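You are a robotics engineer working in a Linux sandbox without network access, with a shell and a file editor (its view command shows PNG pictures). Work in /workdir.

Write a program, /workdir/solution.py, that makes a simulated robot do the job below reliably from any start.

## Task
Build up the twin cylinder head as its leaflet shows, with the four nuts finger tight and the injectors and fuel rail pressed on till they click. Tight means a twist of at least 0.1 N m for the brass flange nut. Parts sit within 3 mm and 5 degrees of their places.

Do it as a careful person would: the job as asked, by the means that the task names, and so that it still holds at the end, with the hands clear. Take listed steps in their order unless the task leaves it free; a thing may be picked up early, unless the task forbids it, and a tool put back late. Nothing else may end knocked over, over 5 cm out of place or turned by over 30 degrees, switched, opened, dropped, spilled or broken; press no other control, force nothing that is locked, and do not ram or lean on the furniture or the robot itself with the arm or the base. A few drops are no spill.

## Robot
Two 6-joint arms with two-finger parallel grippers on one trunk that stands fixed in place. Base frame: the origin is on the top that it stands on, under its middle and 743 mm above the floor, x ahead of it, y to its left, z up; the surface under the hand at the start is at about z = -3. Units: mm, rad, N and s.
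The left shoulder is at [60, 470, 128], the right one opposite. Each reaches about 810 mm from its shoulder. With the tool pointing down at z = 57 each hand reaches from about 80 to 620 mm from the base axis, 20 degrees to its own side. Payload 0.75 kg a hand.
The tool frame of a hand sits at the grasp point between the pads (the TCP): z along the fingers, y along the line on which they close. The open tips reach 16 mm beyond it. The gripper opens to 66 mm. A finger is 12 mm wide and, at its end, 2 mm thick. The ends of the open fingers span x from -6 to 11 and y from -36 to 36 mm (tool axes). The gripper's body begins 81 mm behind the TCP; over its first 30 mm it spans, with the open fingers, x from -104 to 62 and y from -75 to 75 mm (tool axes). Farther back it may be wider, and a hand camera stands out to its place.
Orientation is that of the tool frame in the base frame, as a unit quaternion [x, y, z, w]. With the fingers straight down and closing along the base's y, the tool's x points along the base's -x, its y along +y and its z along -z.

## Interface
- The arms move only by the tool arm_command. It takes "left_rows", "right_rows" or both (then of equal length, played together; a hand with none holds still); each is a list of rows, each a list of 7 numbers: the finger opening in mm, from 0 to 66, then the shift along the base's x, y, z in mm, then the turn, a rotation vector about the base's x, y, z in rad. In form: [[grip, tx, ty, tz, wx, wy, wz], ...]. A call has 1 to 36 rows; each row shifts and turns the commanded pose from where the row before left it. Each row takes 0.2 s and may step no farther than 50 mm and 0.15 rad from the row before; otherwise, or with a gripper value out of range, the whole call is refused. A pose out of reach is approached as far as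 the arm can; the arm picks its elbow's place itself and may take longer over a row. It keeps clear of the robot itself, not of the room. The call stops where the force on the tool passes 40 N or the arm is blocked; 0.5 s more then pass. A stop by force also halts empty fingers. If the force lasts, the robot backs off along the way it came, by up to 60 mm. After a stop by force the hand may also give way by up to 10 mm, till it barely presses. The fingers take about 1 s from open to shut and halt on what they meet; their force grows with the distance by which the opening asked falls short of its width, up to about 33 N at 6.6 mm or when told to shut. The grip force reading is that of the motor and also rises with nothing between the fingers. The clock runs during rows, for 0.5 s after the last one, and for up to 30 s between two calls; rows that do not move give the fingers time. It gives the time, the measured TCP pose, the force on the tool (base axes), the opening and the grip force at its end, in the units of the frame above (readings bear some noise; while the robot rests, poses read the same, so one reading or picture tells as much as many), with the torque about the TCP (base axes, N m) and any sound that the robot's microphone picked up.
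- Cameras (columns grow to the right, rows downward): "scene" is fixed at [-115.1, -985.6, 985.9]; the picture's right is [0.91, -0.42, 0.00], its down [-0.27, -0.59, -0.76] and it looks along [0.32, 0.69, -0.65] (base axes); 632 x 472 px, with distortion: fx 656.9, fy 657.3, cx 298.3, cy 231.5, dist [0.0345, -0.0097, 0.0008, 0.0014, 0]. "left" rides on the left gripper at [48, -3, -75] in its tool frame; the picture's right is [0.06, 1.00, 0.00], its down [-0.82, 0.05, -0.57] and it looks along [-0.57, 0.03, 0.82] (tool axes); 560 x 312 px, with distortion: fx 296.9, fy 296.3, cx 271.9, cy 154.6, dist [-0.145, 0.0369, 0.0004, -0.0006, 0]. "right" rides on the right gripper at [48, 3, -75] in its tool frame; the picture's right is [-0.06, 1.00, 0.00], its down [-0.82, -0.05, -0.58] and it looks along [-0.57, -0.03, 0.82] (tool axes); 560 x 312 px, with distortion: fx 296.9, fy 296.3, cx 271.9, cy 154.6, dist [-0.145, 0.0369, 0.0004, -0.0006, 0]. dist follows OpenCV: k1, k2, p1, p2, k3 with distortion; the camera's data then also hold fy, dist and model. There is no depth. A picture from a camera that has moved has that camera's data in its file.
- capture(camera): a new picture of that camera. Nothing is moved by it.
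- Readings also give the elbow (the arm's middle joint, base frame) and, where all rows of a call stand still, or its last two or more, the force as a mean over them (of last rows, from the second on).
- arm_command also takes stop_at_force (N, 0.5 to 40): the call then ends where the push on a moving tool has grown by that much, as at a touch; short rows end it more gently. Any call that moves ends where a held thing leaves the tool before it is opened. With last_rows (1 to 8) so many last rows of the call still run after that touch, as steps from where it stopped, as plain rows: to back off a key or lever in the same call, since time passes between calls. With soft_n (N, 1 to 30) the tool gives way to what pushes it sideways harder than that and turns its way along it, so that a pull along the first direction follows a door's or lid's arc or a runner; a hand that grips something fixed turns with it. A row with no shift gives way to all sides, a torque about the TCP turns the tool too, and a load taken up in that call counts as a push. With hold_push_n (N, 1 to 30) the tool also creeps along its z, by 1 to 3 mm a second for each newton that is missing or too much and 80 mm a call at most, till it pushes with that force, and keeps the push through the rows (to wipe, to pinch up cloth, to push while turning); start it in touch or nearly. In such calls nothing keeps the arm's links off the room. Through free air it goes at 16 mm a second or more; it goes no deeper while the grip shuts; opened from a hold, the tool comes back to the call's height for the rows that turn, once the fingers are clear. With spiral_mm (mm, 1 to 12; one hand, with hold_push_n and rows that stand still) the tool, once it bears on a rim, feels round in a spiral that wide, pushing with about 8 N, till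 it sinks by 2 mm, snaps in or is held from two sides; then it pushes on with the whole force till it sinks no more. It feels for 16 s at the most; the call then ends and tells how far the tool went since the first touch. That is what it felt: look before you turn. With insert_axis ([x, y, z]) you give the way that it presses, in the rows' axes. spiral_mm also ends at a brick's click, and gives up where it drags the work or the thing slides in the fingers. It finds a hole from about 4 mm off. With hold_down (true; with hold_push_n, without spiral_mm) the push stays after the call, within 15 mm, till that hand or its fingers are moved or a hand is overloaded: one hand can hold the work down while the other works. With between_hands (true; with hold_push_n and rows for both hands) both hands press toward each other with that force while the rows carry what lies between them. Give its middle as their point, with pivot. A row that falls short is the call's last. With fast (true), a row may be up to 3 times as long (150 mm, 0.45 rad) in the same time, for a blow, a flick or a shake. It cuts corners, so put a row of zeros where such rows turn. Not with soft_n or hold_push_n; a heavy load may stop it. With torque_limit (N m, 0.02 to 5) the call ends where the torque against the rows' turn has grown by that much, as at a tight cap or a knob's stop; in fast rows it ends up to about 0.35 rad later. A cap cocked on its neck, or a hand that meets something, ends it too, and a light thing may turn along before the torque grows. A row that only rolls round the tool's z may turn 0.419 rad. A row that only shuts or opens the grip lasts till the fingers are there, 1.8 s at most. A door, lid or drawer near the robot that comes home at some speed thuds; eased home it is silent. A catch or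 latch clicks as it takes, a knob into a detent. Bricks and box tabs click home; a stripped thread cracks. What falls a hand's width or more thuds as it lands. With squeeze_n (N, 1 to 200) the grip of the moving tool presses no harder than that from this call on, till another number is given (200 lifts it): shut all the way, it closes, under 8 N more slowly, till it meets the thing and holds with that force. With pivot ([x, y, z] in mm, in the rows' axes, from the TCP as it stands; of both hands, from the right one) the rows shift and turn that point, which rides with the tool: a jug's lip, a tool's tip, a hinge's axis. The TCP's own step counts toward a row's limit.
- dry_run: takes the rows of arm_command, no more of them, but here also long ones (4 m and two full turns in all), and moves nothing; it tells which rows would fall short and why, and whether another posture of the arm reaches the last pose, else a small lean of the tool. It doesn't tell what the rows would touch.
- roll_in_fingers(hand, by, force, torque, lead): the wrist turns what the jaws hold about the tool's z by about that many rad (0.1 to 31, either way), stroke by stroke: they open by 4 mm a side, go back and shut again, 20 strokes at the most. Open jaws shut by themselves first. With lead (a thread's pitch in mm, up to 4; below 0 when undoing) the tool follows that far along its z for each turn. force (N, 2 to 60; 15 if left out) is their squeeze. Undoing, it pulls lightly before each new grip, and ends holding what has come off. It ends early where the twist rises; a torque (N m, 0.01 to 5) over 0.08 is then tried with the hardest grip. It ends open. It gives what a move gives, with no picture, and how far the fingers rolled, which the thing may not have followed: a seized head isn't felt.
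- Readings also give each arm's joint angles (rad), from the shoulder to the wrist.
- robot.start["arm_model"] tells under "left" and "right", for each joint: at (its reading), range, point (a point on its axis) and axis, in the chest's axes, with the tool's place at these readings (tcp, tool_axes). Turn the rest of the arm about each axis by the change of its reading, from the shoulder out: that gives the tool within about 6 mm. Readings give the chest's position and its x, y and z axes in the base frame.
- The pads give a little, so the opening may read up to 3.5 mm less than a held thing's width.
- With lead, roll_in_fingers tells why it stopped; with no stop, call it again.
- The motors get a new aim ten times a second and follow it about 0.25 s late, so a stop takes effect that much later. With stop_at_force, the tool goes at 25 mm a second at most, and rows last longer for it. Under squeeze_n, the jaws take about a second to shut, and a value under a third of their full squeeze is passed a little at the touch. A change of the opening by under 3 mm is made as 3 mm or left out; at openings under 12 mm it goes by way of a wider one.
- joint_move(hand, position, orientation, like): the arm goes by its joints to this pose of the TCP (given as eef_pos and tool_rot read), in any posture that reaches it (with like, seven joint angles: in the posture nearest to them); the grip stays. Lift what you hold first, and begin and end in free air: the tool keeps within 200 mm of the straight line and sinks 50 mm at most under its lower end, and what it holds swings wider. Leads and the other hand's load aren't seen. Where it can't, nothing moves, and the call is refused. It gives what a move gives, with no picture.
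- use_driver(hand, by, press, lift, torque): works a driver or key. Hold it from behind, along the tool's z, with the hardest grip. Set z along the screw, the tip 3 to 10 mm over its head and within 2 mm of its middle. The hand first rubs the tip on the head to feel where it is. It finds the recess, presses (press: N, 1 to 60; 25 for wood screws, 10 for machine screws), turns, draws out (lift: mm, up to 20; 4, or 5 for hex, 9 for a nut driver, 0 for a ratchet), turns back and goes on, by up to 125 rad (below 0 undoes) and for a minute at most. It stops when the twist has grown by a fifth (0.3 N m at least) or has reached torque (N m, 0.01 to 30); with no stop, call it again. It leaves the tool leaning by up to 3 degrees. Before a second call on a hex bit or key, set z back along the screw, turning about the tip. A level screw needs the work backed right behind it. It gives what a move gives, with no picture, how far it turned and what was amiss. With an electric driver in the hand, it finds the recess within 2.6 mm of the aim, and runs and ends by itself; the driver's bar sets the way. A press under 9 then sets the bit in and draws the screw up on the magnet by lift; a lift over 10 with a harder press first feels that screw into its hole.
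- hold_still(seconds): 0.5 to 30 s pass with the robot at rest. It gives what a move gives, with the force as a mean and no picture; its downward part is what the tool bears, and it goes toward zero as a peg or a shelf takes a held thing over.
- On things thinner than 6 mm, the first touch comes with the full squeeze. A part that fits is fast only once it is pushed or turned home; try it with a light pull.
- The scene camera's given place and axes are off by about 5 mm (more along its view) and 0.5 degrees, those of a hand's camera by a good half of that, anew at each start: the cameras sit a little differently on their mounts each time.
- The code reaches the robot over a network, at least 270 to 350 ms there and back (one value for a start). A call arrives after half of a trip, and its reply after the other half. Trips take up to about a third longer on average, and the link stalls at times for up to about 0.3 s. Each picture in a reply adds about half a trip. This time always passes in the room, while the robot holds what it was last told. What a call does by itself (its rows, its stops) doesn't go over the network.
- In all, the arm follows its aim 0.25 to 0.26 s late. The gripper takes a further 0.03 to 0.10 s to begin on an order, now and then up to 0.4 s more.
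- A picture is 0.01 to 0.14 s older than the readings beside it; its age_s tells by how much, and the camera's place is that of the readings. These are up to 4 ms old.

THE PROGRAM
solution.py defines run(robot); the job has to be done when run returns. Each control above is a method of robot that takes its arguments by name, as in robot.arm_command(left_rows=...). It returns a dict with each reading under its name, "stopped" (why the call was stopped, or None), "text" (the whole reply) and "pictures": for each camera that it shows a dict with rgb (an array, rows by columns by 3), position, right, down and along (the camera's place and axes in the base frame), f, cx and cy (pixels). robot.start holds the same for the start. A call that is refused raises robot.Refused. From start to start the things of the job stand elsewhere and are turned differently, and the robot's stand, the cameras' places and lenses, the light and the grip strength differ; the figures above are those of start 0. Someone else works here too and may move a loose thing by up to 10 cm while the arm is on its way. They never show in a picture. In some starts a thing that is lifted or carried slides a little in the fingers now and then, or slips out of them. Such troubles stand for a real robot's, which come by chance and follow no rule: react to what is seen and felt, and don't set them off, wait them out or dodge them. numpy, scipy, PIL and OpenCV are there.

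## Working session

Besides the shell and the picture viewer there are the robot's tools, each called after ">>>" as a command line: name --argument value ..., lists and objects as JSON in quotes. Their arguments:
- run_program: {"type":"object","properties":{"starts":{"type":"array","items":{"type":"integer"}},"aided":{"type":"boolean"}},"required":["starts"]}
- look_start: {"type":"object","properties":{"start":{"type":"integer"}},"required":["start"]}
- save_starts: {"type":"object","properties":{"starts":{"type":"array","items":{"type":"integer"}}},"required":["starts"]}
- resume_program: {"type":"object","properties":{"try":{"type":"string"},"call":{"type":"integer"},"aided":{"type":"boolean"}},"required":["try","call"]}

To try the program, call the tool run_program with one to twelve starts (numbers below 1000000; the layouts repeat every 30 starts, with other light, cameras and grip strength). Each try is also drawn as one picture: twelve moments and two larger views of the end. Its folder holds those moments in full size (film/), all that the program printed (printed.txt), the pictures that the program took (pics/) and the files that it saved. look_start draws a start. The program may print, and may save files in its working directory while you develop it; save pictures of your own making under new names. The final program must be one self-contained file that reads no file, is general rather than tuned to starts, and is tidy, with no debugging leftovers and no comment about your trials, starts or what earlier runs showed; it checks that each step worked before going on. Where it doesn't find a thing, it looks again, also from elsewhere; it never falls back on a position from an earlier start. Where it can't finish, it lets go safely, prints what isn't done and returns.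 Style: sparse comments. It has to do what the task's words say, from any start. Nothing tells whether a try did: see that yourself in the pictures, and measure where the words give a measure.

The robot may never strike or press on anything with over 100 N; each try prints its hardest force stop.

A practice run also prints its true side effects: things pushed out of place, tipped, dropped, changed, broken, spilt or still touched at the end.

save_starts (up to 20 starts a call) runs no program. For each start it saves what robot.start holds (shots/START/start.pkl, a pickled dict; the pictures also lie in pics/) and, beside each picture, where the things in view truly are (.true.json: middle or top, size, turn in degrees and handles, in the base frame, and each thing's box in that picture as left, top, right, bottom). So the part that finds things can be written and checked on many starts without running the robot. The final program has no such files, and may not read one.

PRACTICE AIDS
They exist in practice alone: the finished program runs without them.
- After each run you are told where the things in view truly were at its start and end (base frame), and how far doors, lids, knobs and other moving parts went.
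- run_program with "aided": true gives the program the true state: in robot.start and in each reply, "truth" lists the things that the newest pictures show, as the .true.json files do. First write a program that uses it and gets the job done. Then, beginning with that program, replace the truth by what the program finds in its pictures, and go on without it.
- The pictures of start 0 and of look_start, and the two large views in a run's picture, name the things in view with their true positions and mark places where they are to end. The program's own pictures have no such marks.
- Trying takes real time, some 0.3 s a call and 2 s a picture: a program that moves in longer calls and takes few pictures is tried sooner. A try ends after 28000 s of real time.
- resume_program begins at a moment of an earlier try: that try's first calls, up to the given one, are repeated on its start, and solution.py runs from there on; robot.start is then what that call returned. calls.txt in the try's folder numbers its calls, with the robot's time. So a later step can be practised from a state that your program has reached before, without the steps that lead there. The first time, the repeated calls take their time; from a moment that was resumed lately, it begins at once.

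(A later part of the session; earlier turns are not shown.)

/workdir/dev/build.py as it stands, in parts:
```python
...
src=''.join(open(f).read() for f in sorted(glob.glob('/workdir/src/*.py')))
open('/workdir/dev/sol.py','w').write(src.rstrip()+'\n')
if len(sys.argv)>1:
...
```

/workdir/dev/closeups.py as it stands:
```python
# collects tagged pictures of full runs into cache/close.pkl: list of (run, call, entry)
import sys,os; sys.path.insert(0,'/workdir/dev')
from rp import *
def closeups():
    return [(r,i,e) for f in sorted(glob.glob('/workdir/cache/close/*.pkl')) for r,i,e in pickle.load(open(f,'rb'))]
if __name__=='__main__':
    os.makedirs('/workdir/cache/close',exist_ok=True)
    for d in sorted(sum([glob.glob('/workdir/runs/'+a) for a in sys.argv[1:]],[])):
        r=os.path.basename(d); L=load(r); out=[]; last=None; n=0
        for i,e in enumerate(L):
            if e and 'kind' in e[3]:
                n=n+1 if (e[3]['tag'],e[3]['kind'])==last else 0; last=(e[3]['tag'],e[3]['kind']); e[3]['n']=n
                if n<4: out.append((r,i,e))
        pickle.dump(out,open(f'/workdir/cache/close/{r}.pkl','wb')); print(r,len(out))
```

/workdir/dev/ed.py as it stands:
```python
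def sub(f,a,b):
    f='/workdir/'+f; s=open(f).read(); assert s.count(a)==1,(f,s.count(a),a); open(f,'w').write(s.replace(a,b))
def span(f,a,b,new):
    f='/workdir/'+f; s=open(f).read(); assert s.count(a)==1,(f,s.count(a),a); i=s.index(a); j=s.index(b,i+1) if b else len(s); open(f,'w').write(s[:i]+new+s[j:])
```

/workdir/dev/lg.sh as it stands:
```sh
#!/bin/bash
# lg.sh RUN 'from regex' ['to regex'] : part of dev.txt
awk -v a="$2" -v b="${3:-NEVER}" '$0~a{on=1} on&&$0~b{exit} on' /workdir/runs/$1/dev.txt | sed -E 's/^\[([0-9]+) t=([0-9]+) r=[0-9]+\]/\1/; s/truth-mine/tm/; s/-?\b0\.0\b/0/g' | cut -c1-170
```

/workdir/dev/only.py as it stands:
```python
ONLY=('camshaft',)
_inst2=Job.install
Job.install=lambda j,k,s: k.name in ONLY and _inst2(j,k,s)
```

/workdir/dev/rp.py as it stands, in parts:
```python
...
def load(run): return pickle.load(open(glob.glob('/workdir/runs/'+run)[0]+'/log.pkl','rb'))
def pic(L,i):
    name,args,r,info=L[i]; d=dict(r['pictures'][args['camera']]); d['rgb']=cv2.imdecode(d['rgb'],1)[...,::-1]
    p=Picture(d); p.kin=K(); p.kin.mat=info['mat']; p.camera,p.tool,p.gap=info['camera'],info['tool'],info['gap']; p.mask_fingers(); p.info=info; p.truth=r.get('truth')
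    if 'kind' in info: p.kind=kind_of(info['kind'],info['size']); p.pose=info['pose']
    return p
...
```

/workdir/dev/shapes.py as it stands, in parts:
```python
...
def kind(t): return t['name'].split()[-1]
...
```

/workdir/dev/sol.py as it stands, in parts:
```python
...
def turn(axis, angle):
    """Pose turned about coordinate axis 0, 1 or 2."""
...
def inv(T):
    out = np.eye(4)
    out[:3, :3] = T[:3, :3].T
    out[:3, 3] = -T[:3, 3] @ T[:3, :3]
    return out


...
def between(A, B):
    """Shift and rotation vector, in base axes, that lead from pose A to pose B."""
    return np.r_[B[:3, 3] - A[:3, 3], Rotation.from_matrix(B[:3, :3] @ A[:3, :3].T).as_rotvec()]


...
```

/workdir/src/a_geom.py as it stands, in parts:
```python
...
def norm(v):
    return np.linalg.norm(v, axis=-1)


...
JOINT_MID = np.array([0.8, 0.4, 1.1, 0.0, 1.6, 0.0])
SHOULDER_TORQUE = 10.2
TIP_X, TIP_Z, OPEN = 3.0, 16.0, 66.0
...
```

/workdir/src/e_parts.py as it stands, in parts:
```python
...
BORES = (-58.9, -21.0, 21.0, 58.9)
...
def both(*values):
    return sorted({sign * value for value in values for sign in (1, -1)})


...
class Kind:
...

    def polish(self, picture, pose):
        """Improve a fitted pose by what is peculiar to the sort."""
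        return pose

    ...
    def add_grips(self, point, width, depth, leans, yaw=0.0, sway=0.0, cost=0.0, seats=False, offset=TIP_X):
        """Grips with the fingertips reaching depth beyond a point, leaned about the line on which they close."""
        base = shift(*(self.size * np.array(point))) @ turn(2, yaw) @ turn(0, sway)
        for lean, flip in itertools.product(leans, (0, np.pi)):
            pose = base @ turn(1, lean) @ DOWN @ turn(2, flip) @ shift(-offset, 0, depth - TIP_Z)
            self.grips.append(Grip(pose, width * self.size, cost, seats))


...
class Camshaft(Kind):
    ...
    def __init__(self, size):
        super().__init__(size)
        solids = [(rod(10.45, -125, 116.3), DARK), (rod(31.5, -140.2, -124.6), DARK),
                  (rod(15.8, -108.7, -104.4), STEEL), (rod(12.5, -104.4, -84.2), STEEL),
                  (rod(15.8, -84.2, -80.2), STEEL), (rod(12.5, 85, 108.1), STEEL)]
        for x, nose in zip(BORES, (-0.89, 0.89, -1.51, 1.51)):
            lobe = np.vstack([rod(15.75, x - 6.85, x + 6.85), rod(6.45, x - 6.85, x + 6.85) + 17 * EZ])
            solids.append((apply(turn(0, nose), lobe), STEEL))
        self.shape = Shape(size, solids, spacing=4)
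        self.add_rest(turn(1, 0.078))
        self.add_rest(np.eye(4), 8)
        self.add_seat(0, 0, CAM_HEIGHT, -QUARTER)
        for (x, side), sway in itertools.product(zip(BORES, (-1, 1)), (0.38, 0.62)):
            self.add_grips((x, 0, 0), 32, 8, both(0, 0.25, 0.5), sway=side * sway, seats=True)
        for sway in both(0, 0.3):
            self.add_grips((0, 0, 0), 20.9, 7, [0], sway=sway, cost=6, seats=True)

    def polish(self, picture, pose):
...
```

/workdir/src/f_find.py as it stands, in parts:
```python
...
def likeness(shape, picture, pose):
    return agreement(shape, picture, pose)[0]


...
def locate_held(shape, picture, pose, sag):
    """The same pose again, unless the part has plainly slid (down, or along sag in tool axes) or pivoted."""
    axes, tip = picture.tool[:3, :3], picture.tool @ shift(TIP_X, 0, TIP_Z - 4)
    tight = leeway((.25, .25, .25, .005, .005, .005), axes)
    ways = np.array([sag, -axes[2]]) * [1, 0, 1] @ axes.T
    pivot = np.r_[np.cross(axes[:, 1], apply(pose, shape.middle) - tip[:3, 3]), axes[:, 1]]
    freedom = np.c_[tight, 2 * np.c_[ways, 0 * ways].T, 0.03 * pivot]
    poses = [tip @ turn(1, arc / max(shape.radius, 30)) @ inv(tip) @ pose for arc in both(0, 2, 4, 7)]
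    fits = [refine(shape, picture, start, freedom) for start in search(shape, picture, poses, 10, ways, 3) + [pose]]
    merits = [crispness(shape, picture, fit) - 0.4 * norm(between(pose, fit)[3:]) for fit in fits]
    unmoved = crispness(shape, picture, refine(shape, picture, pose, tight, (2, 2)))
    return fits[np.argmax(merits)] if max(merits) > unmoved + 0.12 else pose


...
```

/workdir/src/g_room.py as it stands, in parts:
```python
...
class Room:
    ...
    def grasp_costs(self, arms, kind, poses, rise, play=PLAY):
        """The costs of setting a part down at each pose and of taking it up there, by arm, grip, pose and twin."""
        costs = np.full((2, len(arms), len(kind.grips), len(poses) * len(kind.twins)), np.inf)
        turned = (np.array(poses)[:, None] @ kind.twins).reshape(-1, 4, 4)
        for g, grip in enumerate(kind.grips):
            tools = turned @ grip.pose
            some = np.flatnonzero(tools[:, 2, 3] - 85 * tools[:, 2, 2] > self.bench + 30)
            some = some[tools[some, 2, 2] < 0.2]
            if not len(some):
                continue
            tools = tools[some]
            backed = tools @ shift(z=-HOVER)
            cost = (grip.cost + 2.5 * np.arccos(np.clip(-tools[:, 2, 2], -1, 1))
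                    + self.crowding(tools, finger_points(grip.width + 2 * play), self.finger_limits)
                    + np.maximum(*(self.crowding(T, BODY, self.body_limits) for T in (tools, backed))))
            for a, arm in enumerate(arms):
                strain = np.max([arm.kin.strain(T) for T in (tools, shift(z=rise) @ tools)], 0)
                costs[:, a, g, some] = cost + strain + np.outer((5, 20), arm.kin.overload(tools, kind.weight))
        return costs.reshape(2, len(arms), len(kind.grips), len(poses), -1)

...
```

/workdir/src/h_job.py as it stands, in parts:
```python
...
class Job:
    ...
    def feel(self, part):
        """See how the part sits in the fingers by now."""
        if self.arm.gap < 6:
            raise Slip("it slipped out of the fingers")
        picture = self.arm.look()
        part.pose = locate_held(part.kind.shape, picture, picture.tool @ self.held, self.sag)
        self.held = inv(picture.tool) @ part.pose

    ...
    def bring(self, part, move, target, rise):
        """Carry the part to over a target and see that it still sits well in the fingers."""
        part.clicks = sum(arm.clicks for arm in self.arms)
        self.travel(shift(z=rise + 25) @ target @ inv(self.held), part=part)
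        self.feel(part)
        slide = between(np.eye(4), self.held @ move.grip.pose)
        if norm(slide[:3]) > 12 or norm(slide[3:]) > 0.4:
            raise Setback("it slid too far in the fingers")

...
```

```bash
cd /workdir && cat > /tmp/a.py <<'E'
import sys; sys.path.insert(0,'/workdir/dev')
from ed import *
span('src/e_parts.py','''        for (x, side), sway in itertools.product(zip(BORES''','''    def polish(self, picture, pose):
        def''','''        # It balances between the first two lobes, where the fingers just wedge in; held by a lobe, it may droop.
        for lean in both(0, 0.12, 0.25):
            depth = (12.1 * size * np.cos(lean) - 5.5) / 0.29
            if depth > 17.1 * size / np.cos(lean) + 3.5:
                self.add_grips((-40, 0, 17.1), 20.9, depth, [lean], seats=True)
        for (x, side), sway in itertools.product(zip(BORES, (-1, 1)), (0.38, 0.62)):
            self.add_grips((x, 0, 0), 32, 8, both(0, 0.25, 0.5), sway=side * sway, cost=4 * size ** 12, seats=True)

''')
sub('src/f_find.py','''    poses = [tip @ turn(1, arc / max(shape.radius, 30)) @ inv(tip) @ pose for arc in both(0, 2, 4, 7)]
''','''    angles = both(*np.arange(0, 0.25 + shape.radius / 800, 2.3 / max(shape.radius, 30)))
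    poses = [tip @ turn(1, angle) @ inv(tip) @ pose for angle in angles]
''')
sub('src/h_job.py','''        part.clicks = sum(arm.clicks for arm in self.arms)
''','''        part.clicks = sum(arm.clicks for arm in self.arms)
        if part.kind.weight:
            self.feel(part)
''')
E
python3 /tmp/a.py; python3 dev/build.py dev/full.py dev/only.py; cat > /tmp/a.py <<'E'
import sys,time; sys.path.insert(0,'/workdir/dev')
from rp import *
for d in sorted(glob.glob('/workdir/runs/02[567]*')):
    L=pickle.load(open(d+'/log.pkl','rb')); H=None
    for i,e in enumerate(L):
        if e and e[3].get('kind')=='Camshaft':
            if e[3]['tag']=='grasp': H=inv(e[3]['tool'])@e[3]['pose']; sag=-e[3]['tool'][2,:3]
            elif e[3]['tag']=='feel' and H is not None:
                p=pic(L,i); t0=time.time(); T=locate_held(p.kind.shape,p,p.tool@H,sag); t=[t for t in p.truth if 'camsh' in t['name']][0]
                print(d[-11:],i,f"{likeness(p.kind.shape,p,T):.2f} tilt {np.degrees(np.arccos(T[2,2])):.0f}/{t['tilt']}",between(H,inv(p.tool)@T)[4].round(2),f'{time.time()-t0:.1f}s'); H=inv(p.tool)@T
E
python3 /tmp/a.py | paste - -; cd dev; python3 tplan.py 'range(30)' cam | sed 's/T10.2\/10.2//g; s/ cam//' | paste - -
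```

```text
025_start43 96 0.39 tilt 6/8 0.0 0.2s	025_start43 114 0.55 tilt 3/8 0.05 0.2s
025_start43 120 0.62 tilt 0/6 0.0 0.2s	025_start52 100 0.40 tilt 13/13 -0.22 0.3s
025_start59 103 0.59 tilt 2/5 -0.1 0.2s	025_start59 124 0.49 tilt 2/2 -0.0 0.2s
025_start59 130 0.43 tilt 0/0 -0.0 0.2s	026_start33 94 0.52 tilt 10/11 0.18 0.3s
026_start33 104 0.47 tilt 7/7 -0.05 0.3s	026_start33 117 0.49 tilt 2/2 -0.03 0.3s
026_start35 96 0.40 tilt 5/7 -0.16 0.3s	026_start35 116 0.45 tilt 1/4 -0.0 0.3s
026_start35 125 0.31 tilt 0/4 -0.0 0.3s	026_start52 94 0.60 tilt 5/5 -0.18 0.3s
026_start52 117 0.05 tilt 4/20 -0.0 0.3s	026_start52 144 0.51 tilt 13/12 -0.26 0.3s
026_start52 155 0.45 tilt 1/1 0.27 0.3s	026_start53 95 0.38 tilt 14/16 0.25 0.2s
026_start53 105 0.15 tilt 14/7 0.0 0.2s	026_start53 126 0.34 tilt 1/1 -0.0 0.2s
026_start53 132 0.46 tilt 1/1 -0.01 0.2s	027_start52 111 0.46 tilt 9/9 0.18 0.3s
027_start52 138 0.46 tilt 0/1 0.0 0.3s	027_start52 162 0.32 tilt 21/22 0.38 0.3s
0 L9(g1 T10.2/11.7) 0s	1 L0(g3 ) 0s
2 L0(g3 ) 0s	3 L27(g35 T10.2/11.6) 0s
4 L22(g31 ) 0s	5 L35(g8 T11.6/11.2) 0s
6 L12(g1 T10.2/12.0) 0s	7 L34(g15 T10.2/10.6) 0s
8 L8(g4  to 156,10)R0(g2 ) 0s	9 L11(g5  to 125,11)R2(g4 ) 0s
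10 L8(g2  to 156,-35)R0(g2 ) 0s	11 L20(g8 T10.6/10.2 to 119,11)R1(g4 T10.2/10.4) 0s
12 L8(g1 T10.4/10.5) 0s	13 L42(g0 T11.2/10.2 to 94,60)R10(g1 T10.5/10.2) 1s
14 L18(g2  to 119,10)R0(g2 ) 0s	15 L24(g31 T10.2/10.7 to 94,35)R2(g3 T10.2/10.3) 0s
16 L2(g1 T10.2/10.4) 0s	17 L5(g1 T10.2/11.2) 0s
18 L4(g1 T10.2/10.9) 0s	19 L1(g3 ) 0s
20 L6(g1 T10.2/11.2) 0s	21 L1(g3 T10.2/10.4) 0s
22 L18(g8  to 175,112)L9(g1 T10.2/11.8) 0s	23 L4(g3 ) 0s
24 L3(g1 T10.2/10.7) 0s	25 L0(g2 ) 0s
26 L6(g2 ) 0s	27 L11(g4 T10.2/10.6 to 119,-15)R0(g2 ) 0s
28 L14(g6 T10.2/10.4 to 131,11)R1(g4 ) 0s	29 L12(g0  to 180,-34)R1(g0 T10.2/10.3) 0s
```

```bash
cd /workdir && cat > /tmp/a.py <<'E'
import sys; sys.path.insert(0,'/workdir/dev')
from ed import *
sub('src/a_geom.py','SHOULDER_TORQUE = 10.2','SHOULDER_TORQUE = 11.0')
sub('src/g_room.py','np.outer((5, 20)','np.outer((12, 40)')
sub('src/f_find.py','- 0.4 * norm(between(pose, fit)[3:]) for fit in fits]','- 20 * norm(between(pose, fit)[3:]) / max(shape.radius, 50) for fit in fits]')
E
python3 /tmp/a.py; python3 dev/build.py dev/full.py dev/only.py; cd dev; sed -i 's/10\.2+/11+/g' tplan.py; python3 tplan.py 'range(30)' cam | sed 's/T11.0\/11.0//g; s/ cam//; s/ [01]s//' | paste - - -
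```

```text
0 L9(g1 T11.0/11.7)	1 L0(g3 )	2 L0(g3 )
3 L18(g3 T11.1/11.6)	4 L22(g31 )	5 L28(g8 T11.6/11.2)
6 R8(g8 T11.1/11.1)	7 L32(g15 )	8 L8(g2  to 156,60)R0(g2 )
9 L8(g2  to 156,60)R0(g2 )	10 L8(g2  to 156,-35)R0(g2 )	11 L8(g6  to 156,-11)R0(g4 )
12 L2(g3 )	13 L24(g0 T11.2/11.0 to 94,60)R4(g1 )	14 L17(g0  to 156,-60)R0(g2 )
15 L10(g1  to 94,35)R1(g1 )	16 L0(g5 )	17 L3(g1 T11.0/11.2)
18 L1(g0 )	19 L1(g2 )	20 L4(g1 T11.0/11.2)
21 L0(g3 )	22 L13(g3 T11.0/12.1)	23 L4(g3 )
24 L0(g0 )	25 L0(g2 )	26 L6(g2 )
27 L8(g2  to 156,-60)R0(g2 )	28 L11(g2  to 94,-11)R0(g2 )	29 L12(g1  to 170,-16)R0(g0 )
```

>>> run_program --starts '[31,34,37,82,65,73]' --aided true

```text
start 31: the program ran to its end; ended at 265 s after 145 calls; force stops 0; side effects: none; picture: runs/028_start31/film.png
truly, at the start (base frame, mm): shimmed tappet middle [528.0, 321.0, 3.0], turned -158.0 degrees; shimmed tappet middle [200.0, 104.0, 3.0], turned -23.0 degrees; shimmed tappet middle [414.0, 484.0, 3.0], turned -172.0 degrees; shimmed tappet middle [473.0, 175.0, 3.0], turned -23.0 degrees; camshaft middle [396.0, 269.0, 28.0], turned 173.0 degrees; cam bearing cap middle [455.0, 112.0, 0.0], turned -152.0 degrees; cam bearing cap middle [262.0, -255.0, 0.0], turned -16.0 degrees; brass flange nut middle [313.0, -209.0, -3.0], turned 27.0 degrees; brass flange nut middle [358.0, -230.0, -3.0], turned -28.0 degrees; brass flange nut middle [246.0, -184.0, -3.0], turned -65.0 degrees; brass flange nut middle [109.0, 42.0, -3.0], turned 35.0 degrees; port injector middle [359.0, -167.0, 0.0], turned -104.0 degrees; port injector middle [484.0, -10.0, 0.0], turned 106.0 degrees; fuel rail middle [265.0, -348.0, 1.0], turned -12.0 degrees; cylinder head leaflet middle [647.0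, 12.0, 133.0], turned -97.0 degrees
truly, at the end (base frame, mm): shimmed tappet middle [528.0, 321.0, 3.0], turned -158.0 degrees; shimmed tappet middle [200.0, 104.0, 3.0], turned -23.0 degrees; shimmed tappet middle [414.0, 484.0, 3.0], turned -172.0 degrees; shimmed tappet middle [473.0, 175.0, 3.0], turned -23.0 degrees; camshaft middle [332.0, 70.0, 91.0], turned -97.0 degrees; cam bearing cap middle [455.0, 112.0, 0.0], turned -152.0 degrees; cam bearing cap middle [262.0, -255.0, 0.0], turned -16.0 degrees; brass flange nut middle [313.0, -209.0, -3.0], turned 27.0 degrees; brass flange nut middle [358.0, -230.0, -3.0], turned -28.0 degrees; brass flange nut middle [246.0, -184.0, -3.0], turned -65.0 degrees; brass flange nut middle [109.0, 42.0, -3.0], turned 35.0 degrees; port injector middle [359.0, -167.0, 0.0], turned -104.0 degrees; port injector middle [484.0, -10.0, 0.0], turned 106.0 degrees; fuel rail middle [265.0, -348.0, 1.0], turned -12.0 degrees; long lead boot middle [323.0, 534.0, 1.0], turned -7.0 degrees; long lead boot middle [366.0, 537.0, 1.0], turned -7.0 degrees
The cylinder head is built up.

start 34: the program ran to its end; ended at 244 s after 121 calls; force stops 0; side effects: none; picture: runs/028_start34/film.png
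truly, at the start (base frame, mm): shimmed tappet middle [559.0, 231.0, 12.0], turned 135.0 degrees; shimmed tappet middle [129.0, 301.0, 12.0], turned 25.0 degrees; shimmed tappet middle [402.0, 343.0, 12.0], turned -84.0 degrees; shimmed tappet middle [267.0, 335.0, 12.0], turned 159.0 degrees; camshaft middle [279.0, 155.0, 22.0], turned 179.0 degrees; cam bearing cap middle [425.0, -12.0, 8.0], turned -139.0 degrees; cam bearing cap middle [227.0, -280.0, 8.0], turned -48.0 degrees; brass flange nut middle [181.0, -104.0, 5.0], turned -20.0 degrees; brass flange nut middle [570.0, -308.0, 5.0], turned 90.0 degrees; brass flange nut middle [135.0, -209.0, 5.0], turned 113.0 degrees; brass flange nut middle [436.0, 56.0, 5.0], turned -60.0 degrees; port injector middle [501.0, 143.0, 8.0], turned 157.0 degrees; port injector middle [345.0, -210.0, 8.0], turned 21.0 degrees; fuel rail middle [157.0, -160.0, 9.0], turned -4.0 degrees; cylinder head leaflet middle [634.0, -49.0, 138.0], turned -96.0 degrees; long lead boot middle [300.0, 469.0, 9.0], turned -6.0 degrees
truly, at the end (base frame, mm): shimmed tappet middle [559.0, 231.0, 12.0], turned 135.0 degrees; shimmed tappet middle [129.0, 301.0, 12.0], turned 25.0 degrees; camshaft middle [318.0, 5.0, 109.0], turned -96.0 degrees; cam bearing cap middle [425.0, -12.0, 8.0], turned -139.0 degrees; cam bearing cap middle [227.0, -280.0, 8.0], turned -48.0 degrees; brass flange nut middle [570.0, -308.0, 5.0], turned 90.0 degrees; brass flange nut middle [436.0, 56.0, 5.0], turned -60.0 degrees; port injector middle [501.0, 143.0, 8.0], turned 157.0 degrees; port injector middle [345.0, -210.0, 8.0], turned 21.0 degrees; fuel rail middle [157.0, -160.0, 9.0], turned -4.0 degrees
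The cylinder head is built up.

start 37: the program ran to its end; ended at 353 s after 169 calls; force stops 2, the hardest at 42 N; side effects: none; picture: runs/028_start37/film.png
truly, at the start (base frame, mm): shimmed tappet middle [160.0, 180.0, 6.0], turned -149.0 degrees; shimmed tappet middle [594.0, 338.0, 6.0], turned -62.0 degrees; shimmed tappet middle [519.0, 43.0, 6.0], turned 35.0 degrees; shimmed tappet middle [143.0, 296.0, 6.0], turned -88.0 degrees; camshaft middle [480.0, 295.0, 17.0], turned 83.0 degrees; cam bearing cap middle [487.0, -76.0, 2.0], turned 36.0 degrees; cam bearing cap middle [521.0, -163.0, 2.0], turned 8.0 degrees; brass flange nut middle [205.0, 50.0, -1.0], turned 75.0 degrees; brass flange nut middle [147.0, -18.0, -1.0], turned 34.0 degrees; brass flange nut middle [518.0, 129.0, -1.0], turned 165.0 degrees; brass flange nut middle [268.0, -259.0, -1.0], turned 100.0 degrees; port injector middle [132.0, -148.0, 2.0], turned -85.0 degrees; port injector middle [558.0, -257.0, 2.0], turned -50.0 degrees; fuel rail middle [210.0, -63.0, 4.0], turned -96.0 degrees; cylinder head leaflet middle [661.0, 73.0, 127.0], turned -88.0 degrees; long lead boot middle [256.0, 535.0, 2.0], turned 2.0 degrees
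truly, at the end (base frame, mm): shimmed tappet middle [160.0, 180.0, 6.0], turned -149.0 degrees; shimmed tappet middle [594.0, 338.0, 6.0], turned -62.0 degrees; shimmed tappet middle [519.0, 43.0, 6.0], turned 35.0 degrees; shimmed tappet middle [143.0, 296.0, 6.0], turned -88.0 degrees; camshaft middle [343.0, 81.0, 108.0], turned -88.0 degrees; cam bearing cap middle [487.0, -76.0, 2.0], turned 36.0 degrees; cam bearing cap middle [521.0, -163.0, 2.0], turned 8.0 degrees; brass flange nut middle [205.0, 50.0, -1.0], turned 75.0 degrees; brass flange nut middle [147.0, -18.0, -1.0], turned 34.0 degrees; brass flange nut middle [518.0, 129.0, -1.0], turned 165.0 degrees; brass flange nut middle [268.0, -259.0, -1.0], turned 100.0 degrees; port injector middle [132.0, -148.0, 2.0], turned -85.0 degrees; port injector middle [558.0, -257.0, 2.0], turned -50.0 degrees; fuel rail middle [210.0, -63.0, 4.0], turned -96.0 degrees; long lead boot middle [298.0, 545.0, 2.0], turned 2.0 degrees; long lead boot middle [256.0, 535.0, 2.0], turned 2.0 degrees
The cylinder head is built up.

start 82: the program ran to its end; ended at 294 s after 152 calls; force stops 0; side effects: none; picture: runs/028_start82/film.png
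truly, at the start (base frame, mm): shimmed tappet middle [511.0, 390.0, 10.0], turned 128.0 degrees; shimmed tappet middle [227.0, 217.0, 10.0], turned 94.0 degrees; shimmed tappet middle [414.0, 358.0, 10.0], turned -179.0 degrees; shimmed tappet middle [170.0, 263.0, 10.0], turned -65.0 degrees; camshaft middle [427.0, 184.0, 22.0], turned 121.0 degrees; cam bearing cap middle [608.0, -293.0, 7.0], turned 111.0 degrees; cam bearing cap middle [199.0, -98.0, 7.0], turned -78.0 degrees; brass flange nut middle [224.0, 52.0, 4.0], turned 121.0 degrees; brass flange nut middle [85.0, -253.0, 4.0], turned -11.0 degrees; brass flange nut middle [396.0, -448.0, 4.0], turned -131.0 degrees; brass flange nut middle [356.0, -454.0, 4.0], turned -19.0 degrees; port injector middle [494.0, -179.0, 7.0], turned -157.0 degrees; port injector middle [313.0, -367.0, 7.0], turned 174.0 degrees; fuel rail middle [341.0, -272.0, 8.0], turned -20.0 degrees; cylinder head leaflet middle [691.0, 12.0, 123.0], turned -94.0 degrees
truly, at the end (base frame, mm): shimmed tappet middle [511.0, 390.0, 10.0], turned 128.0 degrees; shimmed tappet middle [227.0, 217.0, 10.0], turned 94.0 degrees; shimmed tappet middle [414.0, 358.0, 10.0], turned -179.0 degrees; shimmed tappet middle [170.0, 263.0, 10.0], turned -65.0 degrees; camshaft middle [369.0, -14.0, 109.0], turned -91.0 degrees; cam bearing cap middle [608.0, -293.0, 7.0], turned 111.0 degrees; cam bearing cap middle [199.0, -98.0, 7.0], turned -78.0 degrees; brass flange nut middle [224.0, 52.0, 4.0], turned 121.0 degrees; brass flange nut middle [85.0, -253.0, 4.0], turned -11.0 degrees; brass flange nut middle [396.0, -448.0, 4.0], turned -131.0 degrees; brass flange nut middle [356.0, -454.0, 4.0], turned -19.0 degrees; port injector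 middle [494.0, -179.0, 7.0], turned -157.0 degrees; port injector middle [313.0, -367.0, 7.0], turned 174.0 degrees; fuel rail middle [341.0, -272.0, 8.0], turned -20.0 degrees; long lead boot middle [313.0, 446.0, 7.0], turned -1.0 degrees; long lead boot middle [355.0, 453.0, 7.0], turned -1.0 degrees
The cylinder head is built up.

start 65: the program ran to its end; ended at 438 s after 228 calls; force stops 0; side effects: none; picture: runs/028_start65/film.png
truly, at the start (base frame, mm): shimmed tappet middle [340.0, 358.0, 11.0], turned -15.0 degrees; shimmed tappet middle [597.0, 391.0, 11.0], turned 122.0 degrees; shimmed tappet middle [141.0, 110.0, 11.0], turned 55.0 degrees; shimmed tappet middle [657.0, 244.0, 11.0], turned 87.0 degrees; camshaft middle [491.0, 173.0, 21.0], turned 83.0 degrees; cam bearing cap middle [495.0, -21.0, 7.0], turned -62.0 degrees; cam bearing cap middle [383.0, -175.0, 7.0], turned 88.0 degrees; brass flange nut middle [112.0, -18.0, 4.0], turned -117.0 degrees; brass flange nut middle [241.0, -301.0, 4.0], turned -112.0 degrees; brass flange nut middle [430.0, -298.0, 4.0], turned 105.0 degrees; brass flange nut middle [520.0, -237.0, 4.0], turned -49.0 degrees; port injector middle [475.0, -127.0, 7.0], turned 69.0 degrees; port injector middle [318.0, -143.0, 7.0], turned -4.0 degrees; fuel rail middle [106.0, -201.0, 8.0], turned 75.0 degrees; cylinder head leaflet middle [656.0, -22.0, 127.0], turned -90.0 degrees
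truly, at the end (base frame, mm): shimmed tappet middle [340.0, 358.0, 11.0], turned -15.0 degrees; shimmed tappet middle [597.0, 391.0, 11.0], turned 122.0 degrees; shimmed tappet middle [141.0, 110.0, 11.0], turned 55.0 degrees; shimmed tappet middle [657.0, 244.0, 11.0], turned 87.0 degrees; camshaft middle [489.0, 172.0, 21.0], turned 83.0 degrees; cam bearing cap middle [495.0, -21.0, 7.0], turned -62.0 degrees; cam bearing cap middle [383.0, -175.0, 7.0], turned 88.0 degrees; brass flange nut middle [112.0, -18.0, 4.0], turned -117.0 degrees; brass flange nut middle [241.0, -301.0, 4.0], turned -112.0 degrees; brass flange nut middle [430.0, -298.0, 4.0], turned 105.0 degrees; brass flange nut middle [520.0, -237.0, 4.0], turned -49.0 degrees; port injector middle [475.0, -127.0, 7.0], turned 69.0 degrees; port injector middle [318.0, -143.0, 7.0], turned -4.0 degrees; fuel rail middle [106.0, -201.0, 8.0], turned 75.0 degrees; long lead boot middle [316.0, 525.0, 7.0], turned -1.0 degrees; long lead boot middle [274.0, 518.0, 7.0], turned -1.0 degrees
Stopped (camshaft: the arm was blocked). Not fitted: 4 x tappet, 1 x camshaft, 2 x cap, 4 x nut, 2 x injector, 1 x fuel rail.

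start 73: the program ran to its end; ended at 351 s after 183 calls; force stops 0; side effects: none; picture: runs/028_start73/film.png
truly, at the start (base frame, mm): shimmed tappet middle [202.0, 210.0, 4.0], turned -49.0 degrees; shimmed tappet middle [87.0, -78.0, 4.0], turned 64.0 degrees; shimmed tappet middle [191.0, 85.0, 4.0], turned -151.0 degrees; shimmed tappet middle [163.0, 28.0, 4.0], turned 30.0 degrees; camshaft middle [474.0, 125.0, 13.0], turned 91.0 degrees; cam bearing cap middle [450.0, -293.0, 0.0], turned 136.0 degrees; cam bearing cap middle [226.0, -298.0, 0.0], turned -80.0 degrees; brass flange nut middle [508.0, -436.0, -3.0], turned -91.0 degrees; brass flange nut middle [221.0, -411.0, -3.0], turned -111.0 degrees; brass flange nut middle [155.0, -86.0, -3.0], turned -33.0 degrees; brass flange nut middle [353.0, -378.0, -3.0], turned 132.0 degrees; port injector middle [114.0, -314.0, 0.0], turned 117.0 degrees; port injector middle [210.0, -215.0, 0.0], turned -19.0 degrees; fuel rail middle [388.0, -498.0, 1.0], turned -92.0 degrees; long lead boot middle [306.0, 336.0, 2.0], turned 0.0 degrees; firing order chart middle [631.0, 566.0, 128.0], turned -90.0 degrees
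truly, at the end (base frame, mm): shimmed tappet middle [202.0, 210.0, 4.0], turned -49.0 degrees; shimmed tappet middle [87.0, -78.0, 4.0], turned 64.0 degrees; shimmed tappet middle [191.0, 85.0, 4.0], turned -151.0 degrees; shimmed tappet middle [163.0, 28.0, 4.0], turned 30.0 degrees; camshaft middle [326.0, -134.0, 92.0], turned -90.0 degrees; cam bearing cap middle [450.0, -293.0, 0.0], turned 136.0 degrees; cam bearing cap middle [226.0, -298.0, 0.0], turned -80.0 degrees; brass flange nut middle [508.0, -436.0, -3.0], turned -91.0 degrees; brass flange nut middle [221.0, -411.0, -3.0], turned -111.0 degrees; brass flange nut middle [155.0, -86.0, -3.0], turned -33.0 degrees; brass flange nut middle [353.0, -378.0, -3.0], turned 132.0 degrees; port injector middle [114.0, -314.0, 0.0], turned 117.0 degrees; port injector middle [210.0, -215.0, 0.0], turned -19.0 degrees; fuel rail middle [388.0, -498.0, 1.0], turned -92.0 degrees; long lead boot middle [306.0, 336.0, 2.0], turned 0.0 degrees; long lead boot middle [264.0, 328.0, 2.0], turned 0.0 degrees
The cylinder head is built up.
```

```bash
cd /workdir && for s in 31 34 37 82 65 73; do echo; dev/lg.sh 028_start$s install | grep -v '==\|DONE\|end cpu' | sed -E 's/ tm \[[^]]*\]//' | head -24; done
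```

```text
80 plan left cost 0 grip 3 from [391.5 266.8 27.5] SEAT
83  spot 0.54 [0.3 0.4 -0.1] z 7.9 tilt 0 yaw 173.0
85  spot 0.51 [0.2 -0.2 0.4] z 8.2 tilt 0 yaw 173.0
95  grasp 0.50 gap -0.4 [0.5 -0.5 0.8][-2.8 0.1 -0.1] at [24.0 241.2 -40.8] tilt 23 yaw 173.0
97  feel 0.40 gap -0.4 [0.5 -0.5 0.8][-2.8 0.1 -0.1] at [24.7 241.1 -8.3] tilt 22 yaw 173.0
99  feel 0.45 gap -0.4 [0.5 -0.5 0.8][-2.8 0.1 -0.1] at [1.0 1.4 69.3] tilt 23 yaw -97.0
109  feel 0.38 gap -0.4 [0.5 -0.5 0.8][-2.8 0.1 -0.1] at [-0.6 2.3 28.3] tilt 23 yaw -97.0
109  sink True [-0.6 2.6 27.5] 
114  misfit 0.42 [-0.2 0.3 0.7] [-0.1 7.9 0] tilt 21 yaw -97.0
114 SETBACK in inspect : it doesn't sit right
118 plan left cost 0 grip 2 from [331.9 59.7 93.1] SEAT
120  spot 0.61 [0.5 0.7 -1.2] z 71.9 tilt 21 yaw -97.0
120 plan left cost 1 grip 2 from [332.4 60.3 91.9] SEAT
122  spot 0.56 [-0.1 0.1 0] z 71.8 tilt 21 yaw -97.0
124  spot 0.55 [-0.1 0.1 -0.3] z 71.5 tilt 21 yaw -97.0
129  grasp 0.51 gap -0.4 [-0.5 0.2 0.7][-0.1 0.1 0.2] at [0.4 1.6 28.8] tilt 21 yaw -97.0
131  feel 0.52 gap -0.4 [-0.5 0.2 0.7][-0.1 0.1 0.2] at [0.9 0.5 65.0] tilt 20 yaw -97.0
133  feel 0.57 gap -0.4 [-0.5 0.2 0.7][-0.1 0.1 0.2] at [-3.0 -0.8 64.9] tilt 1 yaw -97.0
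139  feel 0.50 gap -0.4 [-0.5 0.2 0.7][-0.1 0.1 0.2] at [-0.1 1.5 28.7] tilt 0 yaw -97.0
139  sink True [-0.2 1.2 29.2] 
144  misfit 0.54 [0.3 0.7 -1.4] [-0.7 0.7 -0.1] tilt 0 yaw -97.0

80 plan left cost 16 grip 7 from [265.8 151.7 21.8] SEAT
83  spot 0.52 [0 0.4 -0.2] z 0.4 tilt 9 yaw 179.0
85  spot 0.54 [-0.2 -0.2 0.7] z 1.1 tilt 9 yaw 179.0
88 SETBACK in pick : the fingers didn't get round it
92 plan left cost 20 grip 32 from [265.5 151.8 22.4] SEAT
94  spot 0.53 [1.0 0 -0.3] z 0.7 tilt 9 yaw 179.0
96  spot 0.36 [0 -0.1 0] z 0.6 tilt 9 yaw 179.0
101  grasp 0.28 gap -0.2 [0.2 0.6 -0.3][3.7 0.1 -1.0] at [-71.5 158.5 -57.7] tilt 12 yaw 179.0
103  feel 0.31 gap -0.2 [0.2 0.6 -0.3][3.7 0.1 -1.0] at [-71.4 158.0 -31.1] tilt 12 yaw 179.0
105  feel 0.45 gap -0.2 [0.2 0.6 -0.3][3.7 0.1 -1.0] at [-4.5 -1.4 72.0] tilt 1 yaw -96.0
115  feel 0.43 gap -0.2 [0.2 0.6 -0.3][3.7 0.1 -1.0] at [-1.0 0.1 29.7] tilt 0 yaw -96.0
115  sink True [-1.0 -0.5 29.2] 
120  misfit 0.55 [-0.6 -0.3 -0.4] [0.2 2.1 0.3] tilt 2 yaw -96.0

80 plan left cost 30 grip 13 from [477.8 302.1 16.5] SEAT
83  spot 0.37 [0.3 0 -1.0] z -0.7 tilt 9 yaw 83.0
85  spot 0.38 [0 0.1 -0.1] z -1.4 tilt 9 yaw 83.0
92  grasp 0.53 gap -0.4 [0 -0.2 -0.7][-0.7 -0.1 0] at [139.1 233.7 -60.5] tilt 9 yaw 83.0
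94  feel 0.52 gap -0.4 [1.9 0 -1.5][-0.6 -9.2 -0.2] at [139.6 230.6 -41.0] tilt 18 yaw 83.0
97  feel 0.39 gap -0.4 [2.7 0 -1.5][-0.6 -17.6 -0.3] at [-1.1 3.6 57.3] tilt 9 yaw -90.0
105  sink False [0.5 -0.9 32.4] [-0.3, 3.5, 1.3]
107  feel 0.44 gap -0.4 [3.1 0.1 -0.8][-0.6 -22.6 -0.4] at [-1.8 0.8 45.0] tilt 5 yaw -89.0
112  sink False [1.9 -2.0 48.3] [0.3, -0.7, -3.3]
114  feel 0.45 gap -0.4 [4.2 0.1 -0.9][-0.6 -29.0 -0.4] at [-1.5 0.6 44.1] tilt 6 yaw -89.0
123  sink False [3.4 0.1 36.2] [-3.2, 8.6, 26.5]
125  feel 0.41 gap -0.4 [4.0 0.1 -0.6][-0.6 -32.9 -0.4] at [1.7 0.7 30.9] tilt 4 yaw -89.0
127   ! {'stopped': 'stopped in row 1 (left hand): the force on the tool passed its limit at 42 N (the readings are from after the stop)'}
127 SETBACK in lower : the arm was blocked
137 plan left cost 30 grip 14 from [477.8 302.1 16.5] SEAT
138   ! {'stopped': 'stopped in row 4 (left hand): the force on the tool passed its limit at 41 N (the readings are from after the stop)'}
138 SETBACK in travel : the arm was blocked
142 plan left cost 33 grip 15 from [477.8 302.1 16.5] SEAT
144  spot 0.47 [4.0 -4.9 0.1] z 0.3 tilt 9 yaw 82.0
144 plan left cost 27 grip 12 from [481.8 297.2 16.7] SEAT
146  spot 0.63 [-0.4 1.1 -0.8] z -0.2 tilt 9 yaw 82.0
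148  spot 0.58 [-0.1 0.3 0.1] z 0 tilt 9 yaw 82.0
153  grasp 0.39 gap -0.4 [-0.8 0.1 -0.4][-0.5 -0.1 0.4] at [141.6 230.7 -60.1] tilt 7 yaw 82.0
155  feel 0.33 gap -0.4 [-2.0 0 0.1][-0.5 6.1 0.3] at [142.9 228.8 -37.9] tilt 14 yaw 81.0

82 plan left cost 14 grip 3 from [424.9 190.4 19.8] SEAT
85  spot 0.55 [-0.4 -1.1 -0.1] z -0.1 tilt 10 yaw 121.0
85 plan left cost 15 grip 3 from [424.5 189.4 19.8] SEAT
87  spot 0.48 [0.3 0.7 0.7] z 0.1 tilt 10 yaw 121.0
89  spot 0.48 [0.4 -0.4 -0.3] z 0 tilt 10 yaw 121.0
95  grasp 0.16 gap 0.4 [-1.5 0.5 -1.3][0.2 0 -0.6] at [46.2 230.5 -57.3] tilt 13 yaw 126.0
97  feel 0.30 gap -0.4 [-1.5 0.5 -1.3][0.2 0 -0.6] at [47.3 229.4 -29.0] tilt 16 yaw 121.0
100  feel 0.38 gap -0.4 [-1.6 0.4 -0.3][0.2 2.7 -0.5] at [0.9 -0.2 72.7] tilt 24 yaw -92.0
109  feel 0.36 gap -0.4 [-1.6 0.4 -0.3][0.2 2.7 -0.5] at [-0.2 0.6 27.4] tilt 24 yaw -91.0
109  sink True [-0.3 0.5 27.1] 
114  misfit 0.37 [0 0.4 2.0] [-1.3 -14.5 0.2] tilt 23 yaw -91.0
114 SETBACK in inspect : it doesn't sit right
118 plan right cost 15 grip 37 from [367.3 -22.5 111.4] SEAT
121  spot 0.49 [-1.0 -0.3 -2.1] z 78.9 tilt 23 yaw -91.0
121 plan left cost 11 grip 1 from [366.4 -22.8 109.3] SEAT
124  spot 0.55 [0.8 1.1 -0.9] z 78.7 tilt 23 yaw -91.0
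126  spot 0.62 [0.3 0.4 -1.0] z 79.0 tilt 23 yaw -91.0
135  grasp 0.44 gap -0.1 [-2.0 1.4 3.4][5.2 0 0.1] at [-0.1 1.7 27.4] tilt 30 yaw -91.0
137  feel 0.38 gap -0.4 [-2.0 1.4 3.4][5.2 0 0.1] at [0.5 1.8 50.8] tilt 30 yaw -92.0
139  feel 0.52 gap -0.4 [-2.0 1.4 3.4][5.2 0 0.1] at [-2.6 -2.0 71.9] tilt 3 yaw -93.0
146  feel 0.54 gap -0.4 [-2.0 1.4 3.4][5.2 0 0.1] at [0.3 0 28.7] tilt 1 yaw -91.0
146  sink True [0.1 0 28.6] 
151  misfit 0.55 [-0.1 -0.2 -1.1] [-0.4 -2.2 0] tilt 1 yaw -91.0

80 plan left cost 19 grip 8 from [489.3 185.8 21.0] SEAT
83  spot 0.62 [0.6 0 1.1] z -0.1 tilt 13 yaw 83.0
85  spot 0.59 [-0.2 0.1 -0.4] z -0.7 tilt 13 yaw 83.0
92 SETBACK in grasp : the fingers didn't close on it squarely
96 plan left cost 10 grip 9 from [489.6 185.9 21.7] SEAT
98  spot 0.50 [2.8 -0.2 1.1] z 1.3 tilt 9 yaw 83.0
100  spot 0.53 [0 0.8 1.0] z 1.9 tilt 9 yaw 83.0
106  grasp 0.54 gap -0.2 [0.2 -0.2 -0.5][-0.2 0.1 0.3] at [147.8 149.1 -57.2] tilt 9 yaw 83.0
108   ! {'stopped': 'stopped in row 5 (left hand): the arm was blocked'}
108 SETBACK in pick : the arm was blocked
111   ! {'stopped': 'stopped in row 6 (left hand): the arm was blocked'}
111 SETBACK in travel : the arm was blocked
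120 plan left cost 12 grip 8 from [489.6 185.9 21.7] SEAT
122  spot 0.63 [2.1 -1.7 0.2] z -0.3 tilt 9 yaw 83.0
124  spot 0.63 [-0.6 0.4 0] z 0.3 tilt 9 yaw 83.0
131 SETBACK in grasp : the fingers didn't close on it squarely
135 plan left cost 21 grip 9 from [491.1 184.6 21.9] SEAT
137  spot 0.49 [1.0 -0.7 0.2] z 0.5 tilt 10 yaw 84.0
139  spot 0.50 [0.1 1.1 1.0] z 1.1 tilt 10 yaw 84.0
144  grasp 0.53 gap -0.2 [-0.4 0.1 -0.6][1.0 -0.1 -0.2] at [148.3 147.6 -57.5] tilt 9 yaw 84.0
146   ! {'stopped': 'stopped in row 5 (left hand): the arm was blocked'}
146 SETBACK in pick : the arm was blocked
155 plan left cost 25 grip 8 from [491.1 184.6 21.9] SEAT
157  spot 0.65 [-0.8 -1.4 0.1] z -0.3 tilt 10 yaw 83.0

80 plan left cost 18 grip 0 from [473.4 129.3 12.4] stage [94.5 59.6 11.6]
83  spot 0.59 [1.8 1.3 -0.2] z -0.1 tilt 9 yaw 91.0
85  spot 0.59 [0 -0.1 0] z -0.2 tilt 9 yaw 91.0
90  grasp 0.63 gap -0.4 [-0.7 -0.3 0.5][-1.1 0 -0.1] at [159.3 318.6 -58.7] tilt 8 yaw 91.0
92  feel 0.61 gap -0.4 [-0.7 -0.3 0.5][-1.1 0 -0.1] at [160.0 318.8 -25.0] tilt 8 yaw 91.0
96  feel 0.42 gap -0.4 [-0.7 -0.3 0.5][-1.1 0 -0.1] at [-251.8 227.8 -31.0] tilt 5 yaw 119.0
102 plan right cost 1 grip 1 from [100.0 50.0 12.5] SEAT
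105  spot 0.45 [1.7 0.4 -0.3] z -0.1 tilt 9 yaw 120.0
107  spot 0.40 [0 0 -0.3] z -0.1 tilt 9 yaw 120.0
111  grasp 0.42 gap -0.4 [-0.5 0.1 1.7][0.6 -0.1 -0.3] at [-249.5 227.4 -60.3] tilt 10 yaw 120.0
113  feel 0.41 gap -0.4 [-0.5 0.1 1.7][0.6 -0.1 -0.3] at [-248.9 230.1 -25.9] tilt 10 yaw 120.0
116  feel 0.36 gap -0.5 [-0.2 0.1 2.3][0.6 0.2 -0.3] at [1.3 -0.8 71.2] tilt 7 yaw -90.0
122  feel 0.35 gap -0.5 [-0.2 0.1 2.3][0.6 0.2 -0.3] at [0.2 -0.8 28.2] tilt 7 yaw -90.0
122  sink True [0.3 -1.7 27.8] 
127  misfit 0.44 [0.3 -0.6 -1.7] [0.2 -6.3 0.2] tilt 6 yaw -90.0
127 SETBACK in inspect : it doesn't sit right
131 plan right cost 0 grip 0 from [326.4 -142.2 91.0] SEAT
133  spot 0.61 [-0.2 -1.0 0.4] z 70.2 tilt 6 yaw -90.0
135  spot 0.53 [-0.1 -0.1 0.2] z 70.6 tilt 6 yaw -90.0
140  grasp 0.47 gap -0.4 [-0.9 0.1 -0.3][0.6 -0.1 -0.3] at [-0.2 -1.9 27.6] tilt 6 yaw -90.0
142  feel 0.49 gap -0.4 [-0.9 0.1 -0.3][0.6 -0.1 -0.3] at [0.3 -1.1 58.5] tilt 6 yaw -90.0
144  feel 0.53 gap -0.4 [-0.9 0.1 -0.3][0.6 -0.1 -0.3] at [0.1 -0.1 73.0] tilt 0 yaw -90.0
148  feel 0.54 gap -0.4 [-0.9 0.1 -0.3][0.6 -0.1 -0.3] at [0.1 0.3 30.4] tilt 0 yaw -90.0
148  sink True [0.4 0.1 30.2] 
```

```bash
cd /workdir && cat dev/tfeel.py | head -40
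```

```text
import sys; sys.path.insert(0,'/workdir/dev')
from closeups import *
C=closeups(); rnd=np.random.default_rng(1); out=[]
def first(kind,p,pose):
    x,y,z=p.tool[:3,:3].T; level=unit(np.cross(y,EZ))
    free=np.c_[leeway((.25,.5,.25,.03,.005,.02),p.tool[:3,:3]),np.r_[1.5*level,0,0,0]]
    fits=[refine(kind.shape,p,shift(*d*level)@pose,free) for d in (0,-1.5,1.5)]
    return fits[np.argmax([crispness(kind.shape,p,T) for T in fits]*np.array([1.1,1,1]))]
def track(kind,p,held,down0):
    tool=p.tool; R=tool[:3,:3]; sh=kind.shape; pose=tool@held
    tight=leeway((.25,.25,.25,.005,.005,.005),R); s0=crispness(sh,p,refine(sh,p,pose,tight,(2,2)))
    downs=np.array([down0,-tool[2,:3]])*[1,0,1]@R.T
    tip=tool@shift(TIP_X,0,TIP_Z-4); pivot=np.r_[np.cross(R[:,1],apply(pose,sh.middle)-tip[:3,3]),R[:,1]]
    free=np.c_[tight,2*np.c_[downs,0*downs].T,.03*pivot]
    tilts=np.array(both(0,2,4,7))/max(sh.radius,30)
    st=search(sh,p,[tip@turn(1,t)@inv(tip)@pose for t in tilts],10,downs,3)+[pose]
    fits=[refine(sh,p,T,free) for T in st]
    sc=[crispness(sh,p,T)-.4*norm(between(pose,T)[3:]) for T in fits]
    return s0,max(sc),fits[np.argmax(sc)]
def err(kind,p,A,B):
    R=p.tool[:3,:3]; return np.r_[((apply(B,kind.shape.middle)-apply(A,kind.shape.middle))@R)[[0,2]],np.degrees(between(A,B)[3:]@R[:,1])]
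if __name__=='__main__':
  for r,i,e in C:
    if e[3]['tag']!='feel' or r<'020' or hash(r[-1])%1: continue
    p=pic([e],0); k=p.kind
    if e[3]['n']==0:
        T=first(k,p,p.pose); held=inv(p.tool)@T; down0=-p.tool[2,:3]; d=err(k,p,p.pose,T)
        if np.abs(d).max()>1: print('first',r,i,k.name,d.round(1))
        continue
    if e[3]['n']>2: continue
    s0,s1,T=track(k,p,held,down0); d=err(k,p,p.tool@held,T); rec=[r,i,k.name,s0,s1,d]
    s=rnd.uniform(2,6); th=rnd.normal()*.04; tip=shift(TIP_X,0,TIP_Z-4)
    wrong=shift(*-s*down0*[1,0,1])@tip@turn(1,th)@inv(tip)@held
    s0,s1,T=track(k,p,wrong,down0); out.append(rec+[s,np.degrees(th),s0,s1,err(k,p,p.tool@held,T)])
  pickle.dump(out,open('/tmp/tfeel.pkl','wb'))
  for name in sorted({o[2] for o in out}):
    O=[o for o in out if o[2]==name]; print(name,len(O),'s0',np.percentile([o[3] for o in O],[0,50]),'gain null',np.percentile([o[4]-o[3] for o in O],[50,90,100]),'gain slid',np.percentile([o[9]-o[8] for o in O],[0,10,50]),'err rms',np.sqrt(np.mean([o[10]**2 for o in O],0)))
    for o in O:
        if o[4]-o[3]>.05: print('   null',o[0],o[1],f'{o[3]:.2f} {o[4]:.2f}',o[5].round(1))
        elif np.abs(o[10]/[1.3,2,3]).max()>1 or o[9]-o[8]<.05: print('   slid',o[0],o[1],f'{o[6]:.1f} {o[7]:.1f} {o[8]:.2f} {o[9]:.2f}',o[10].round(1))
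```

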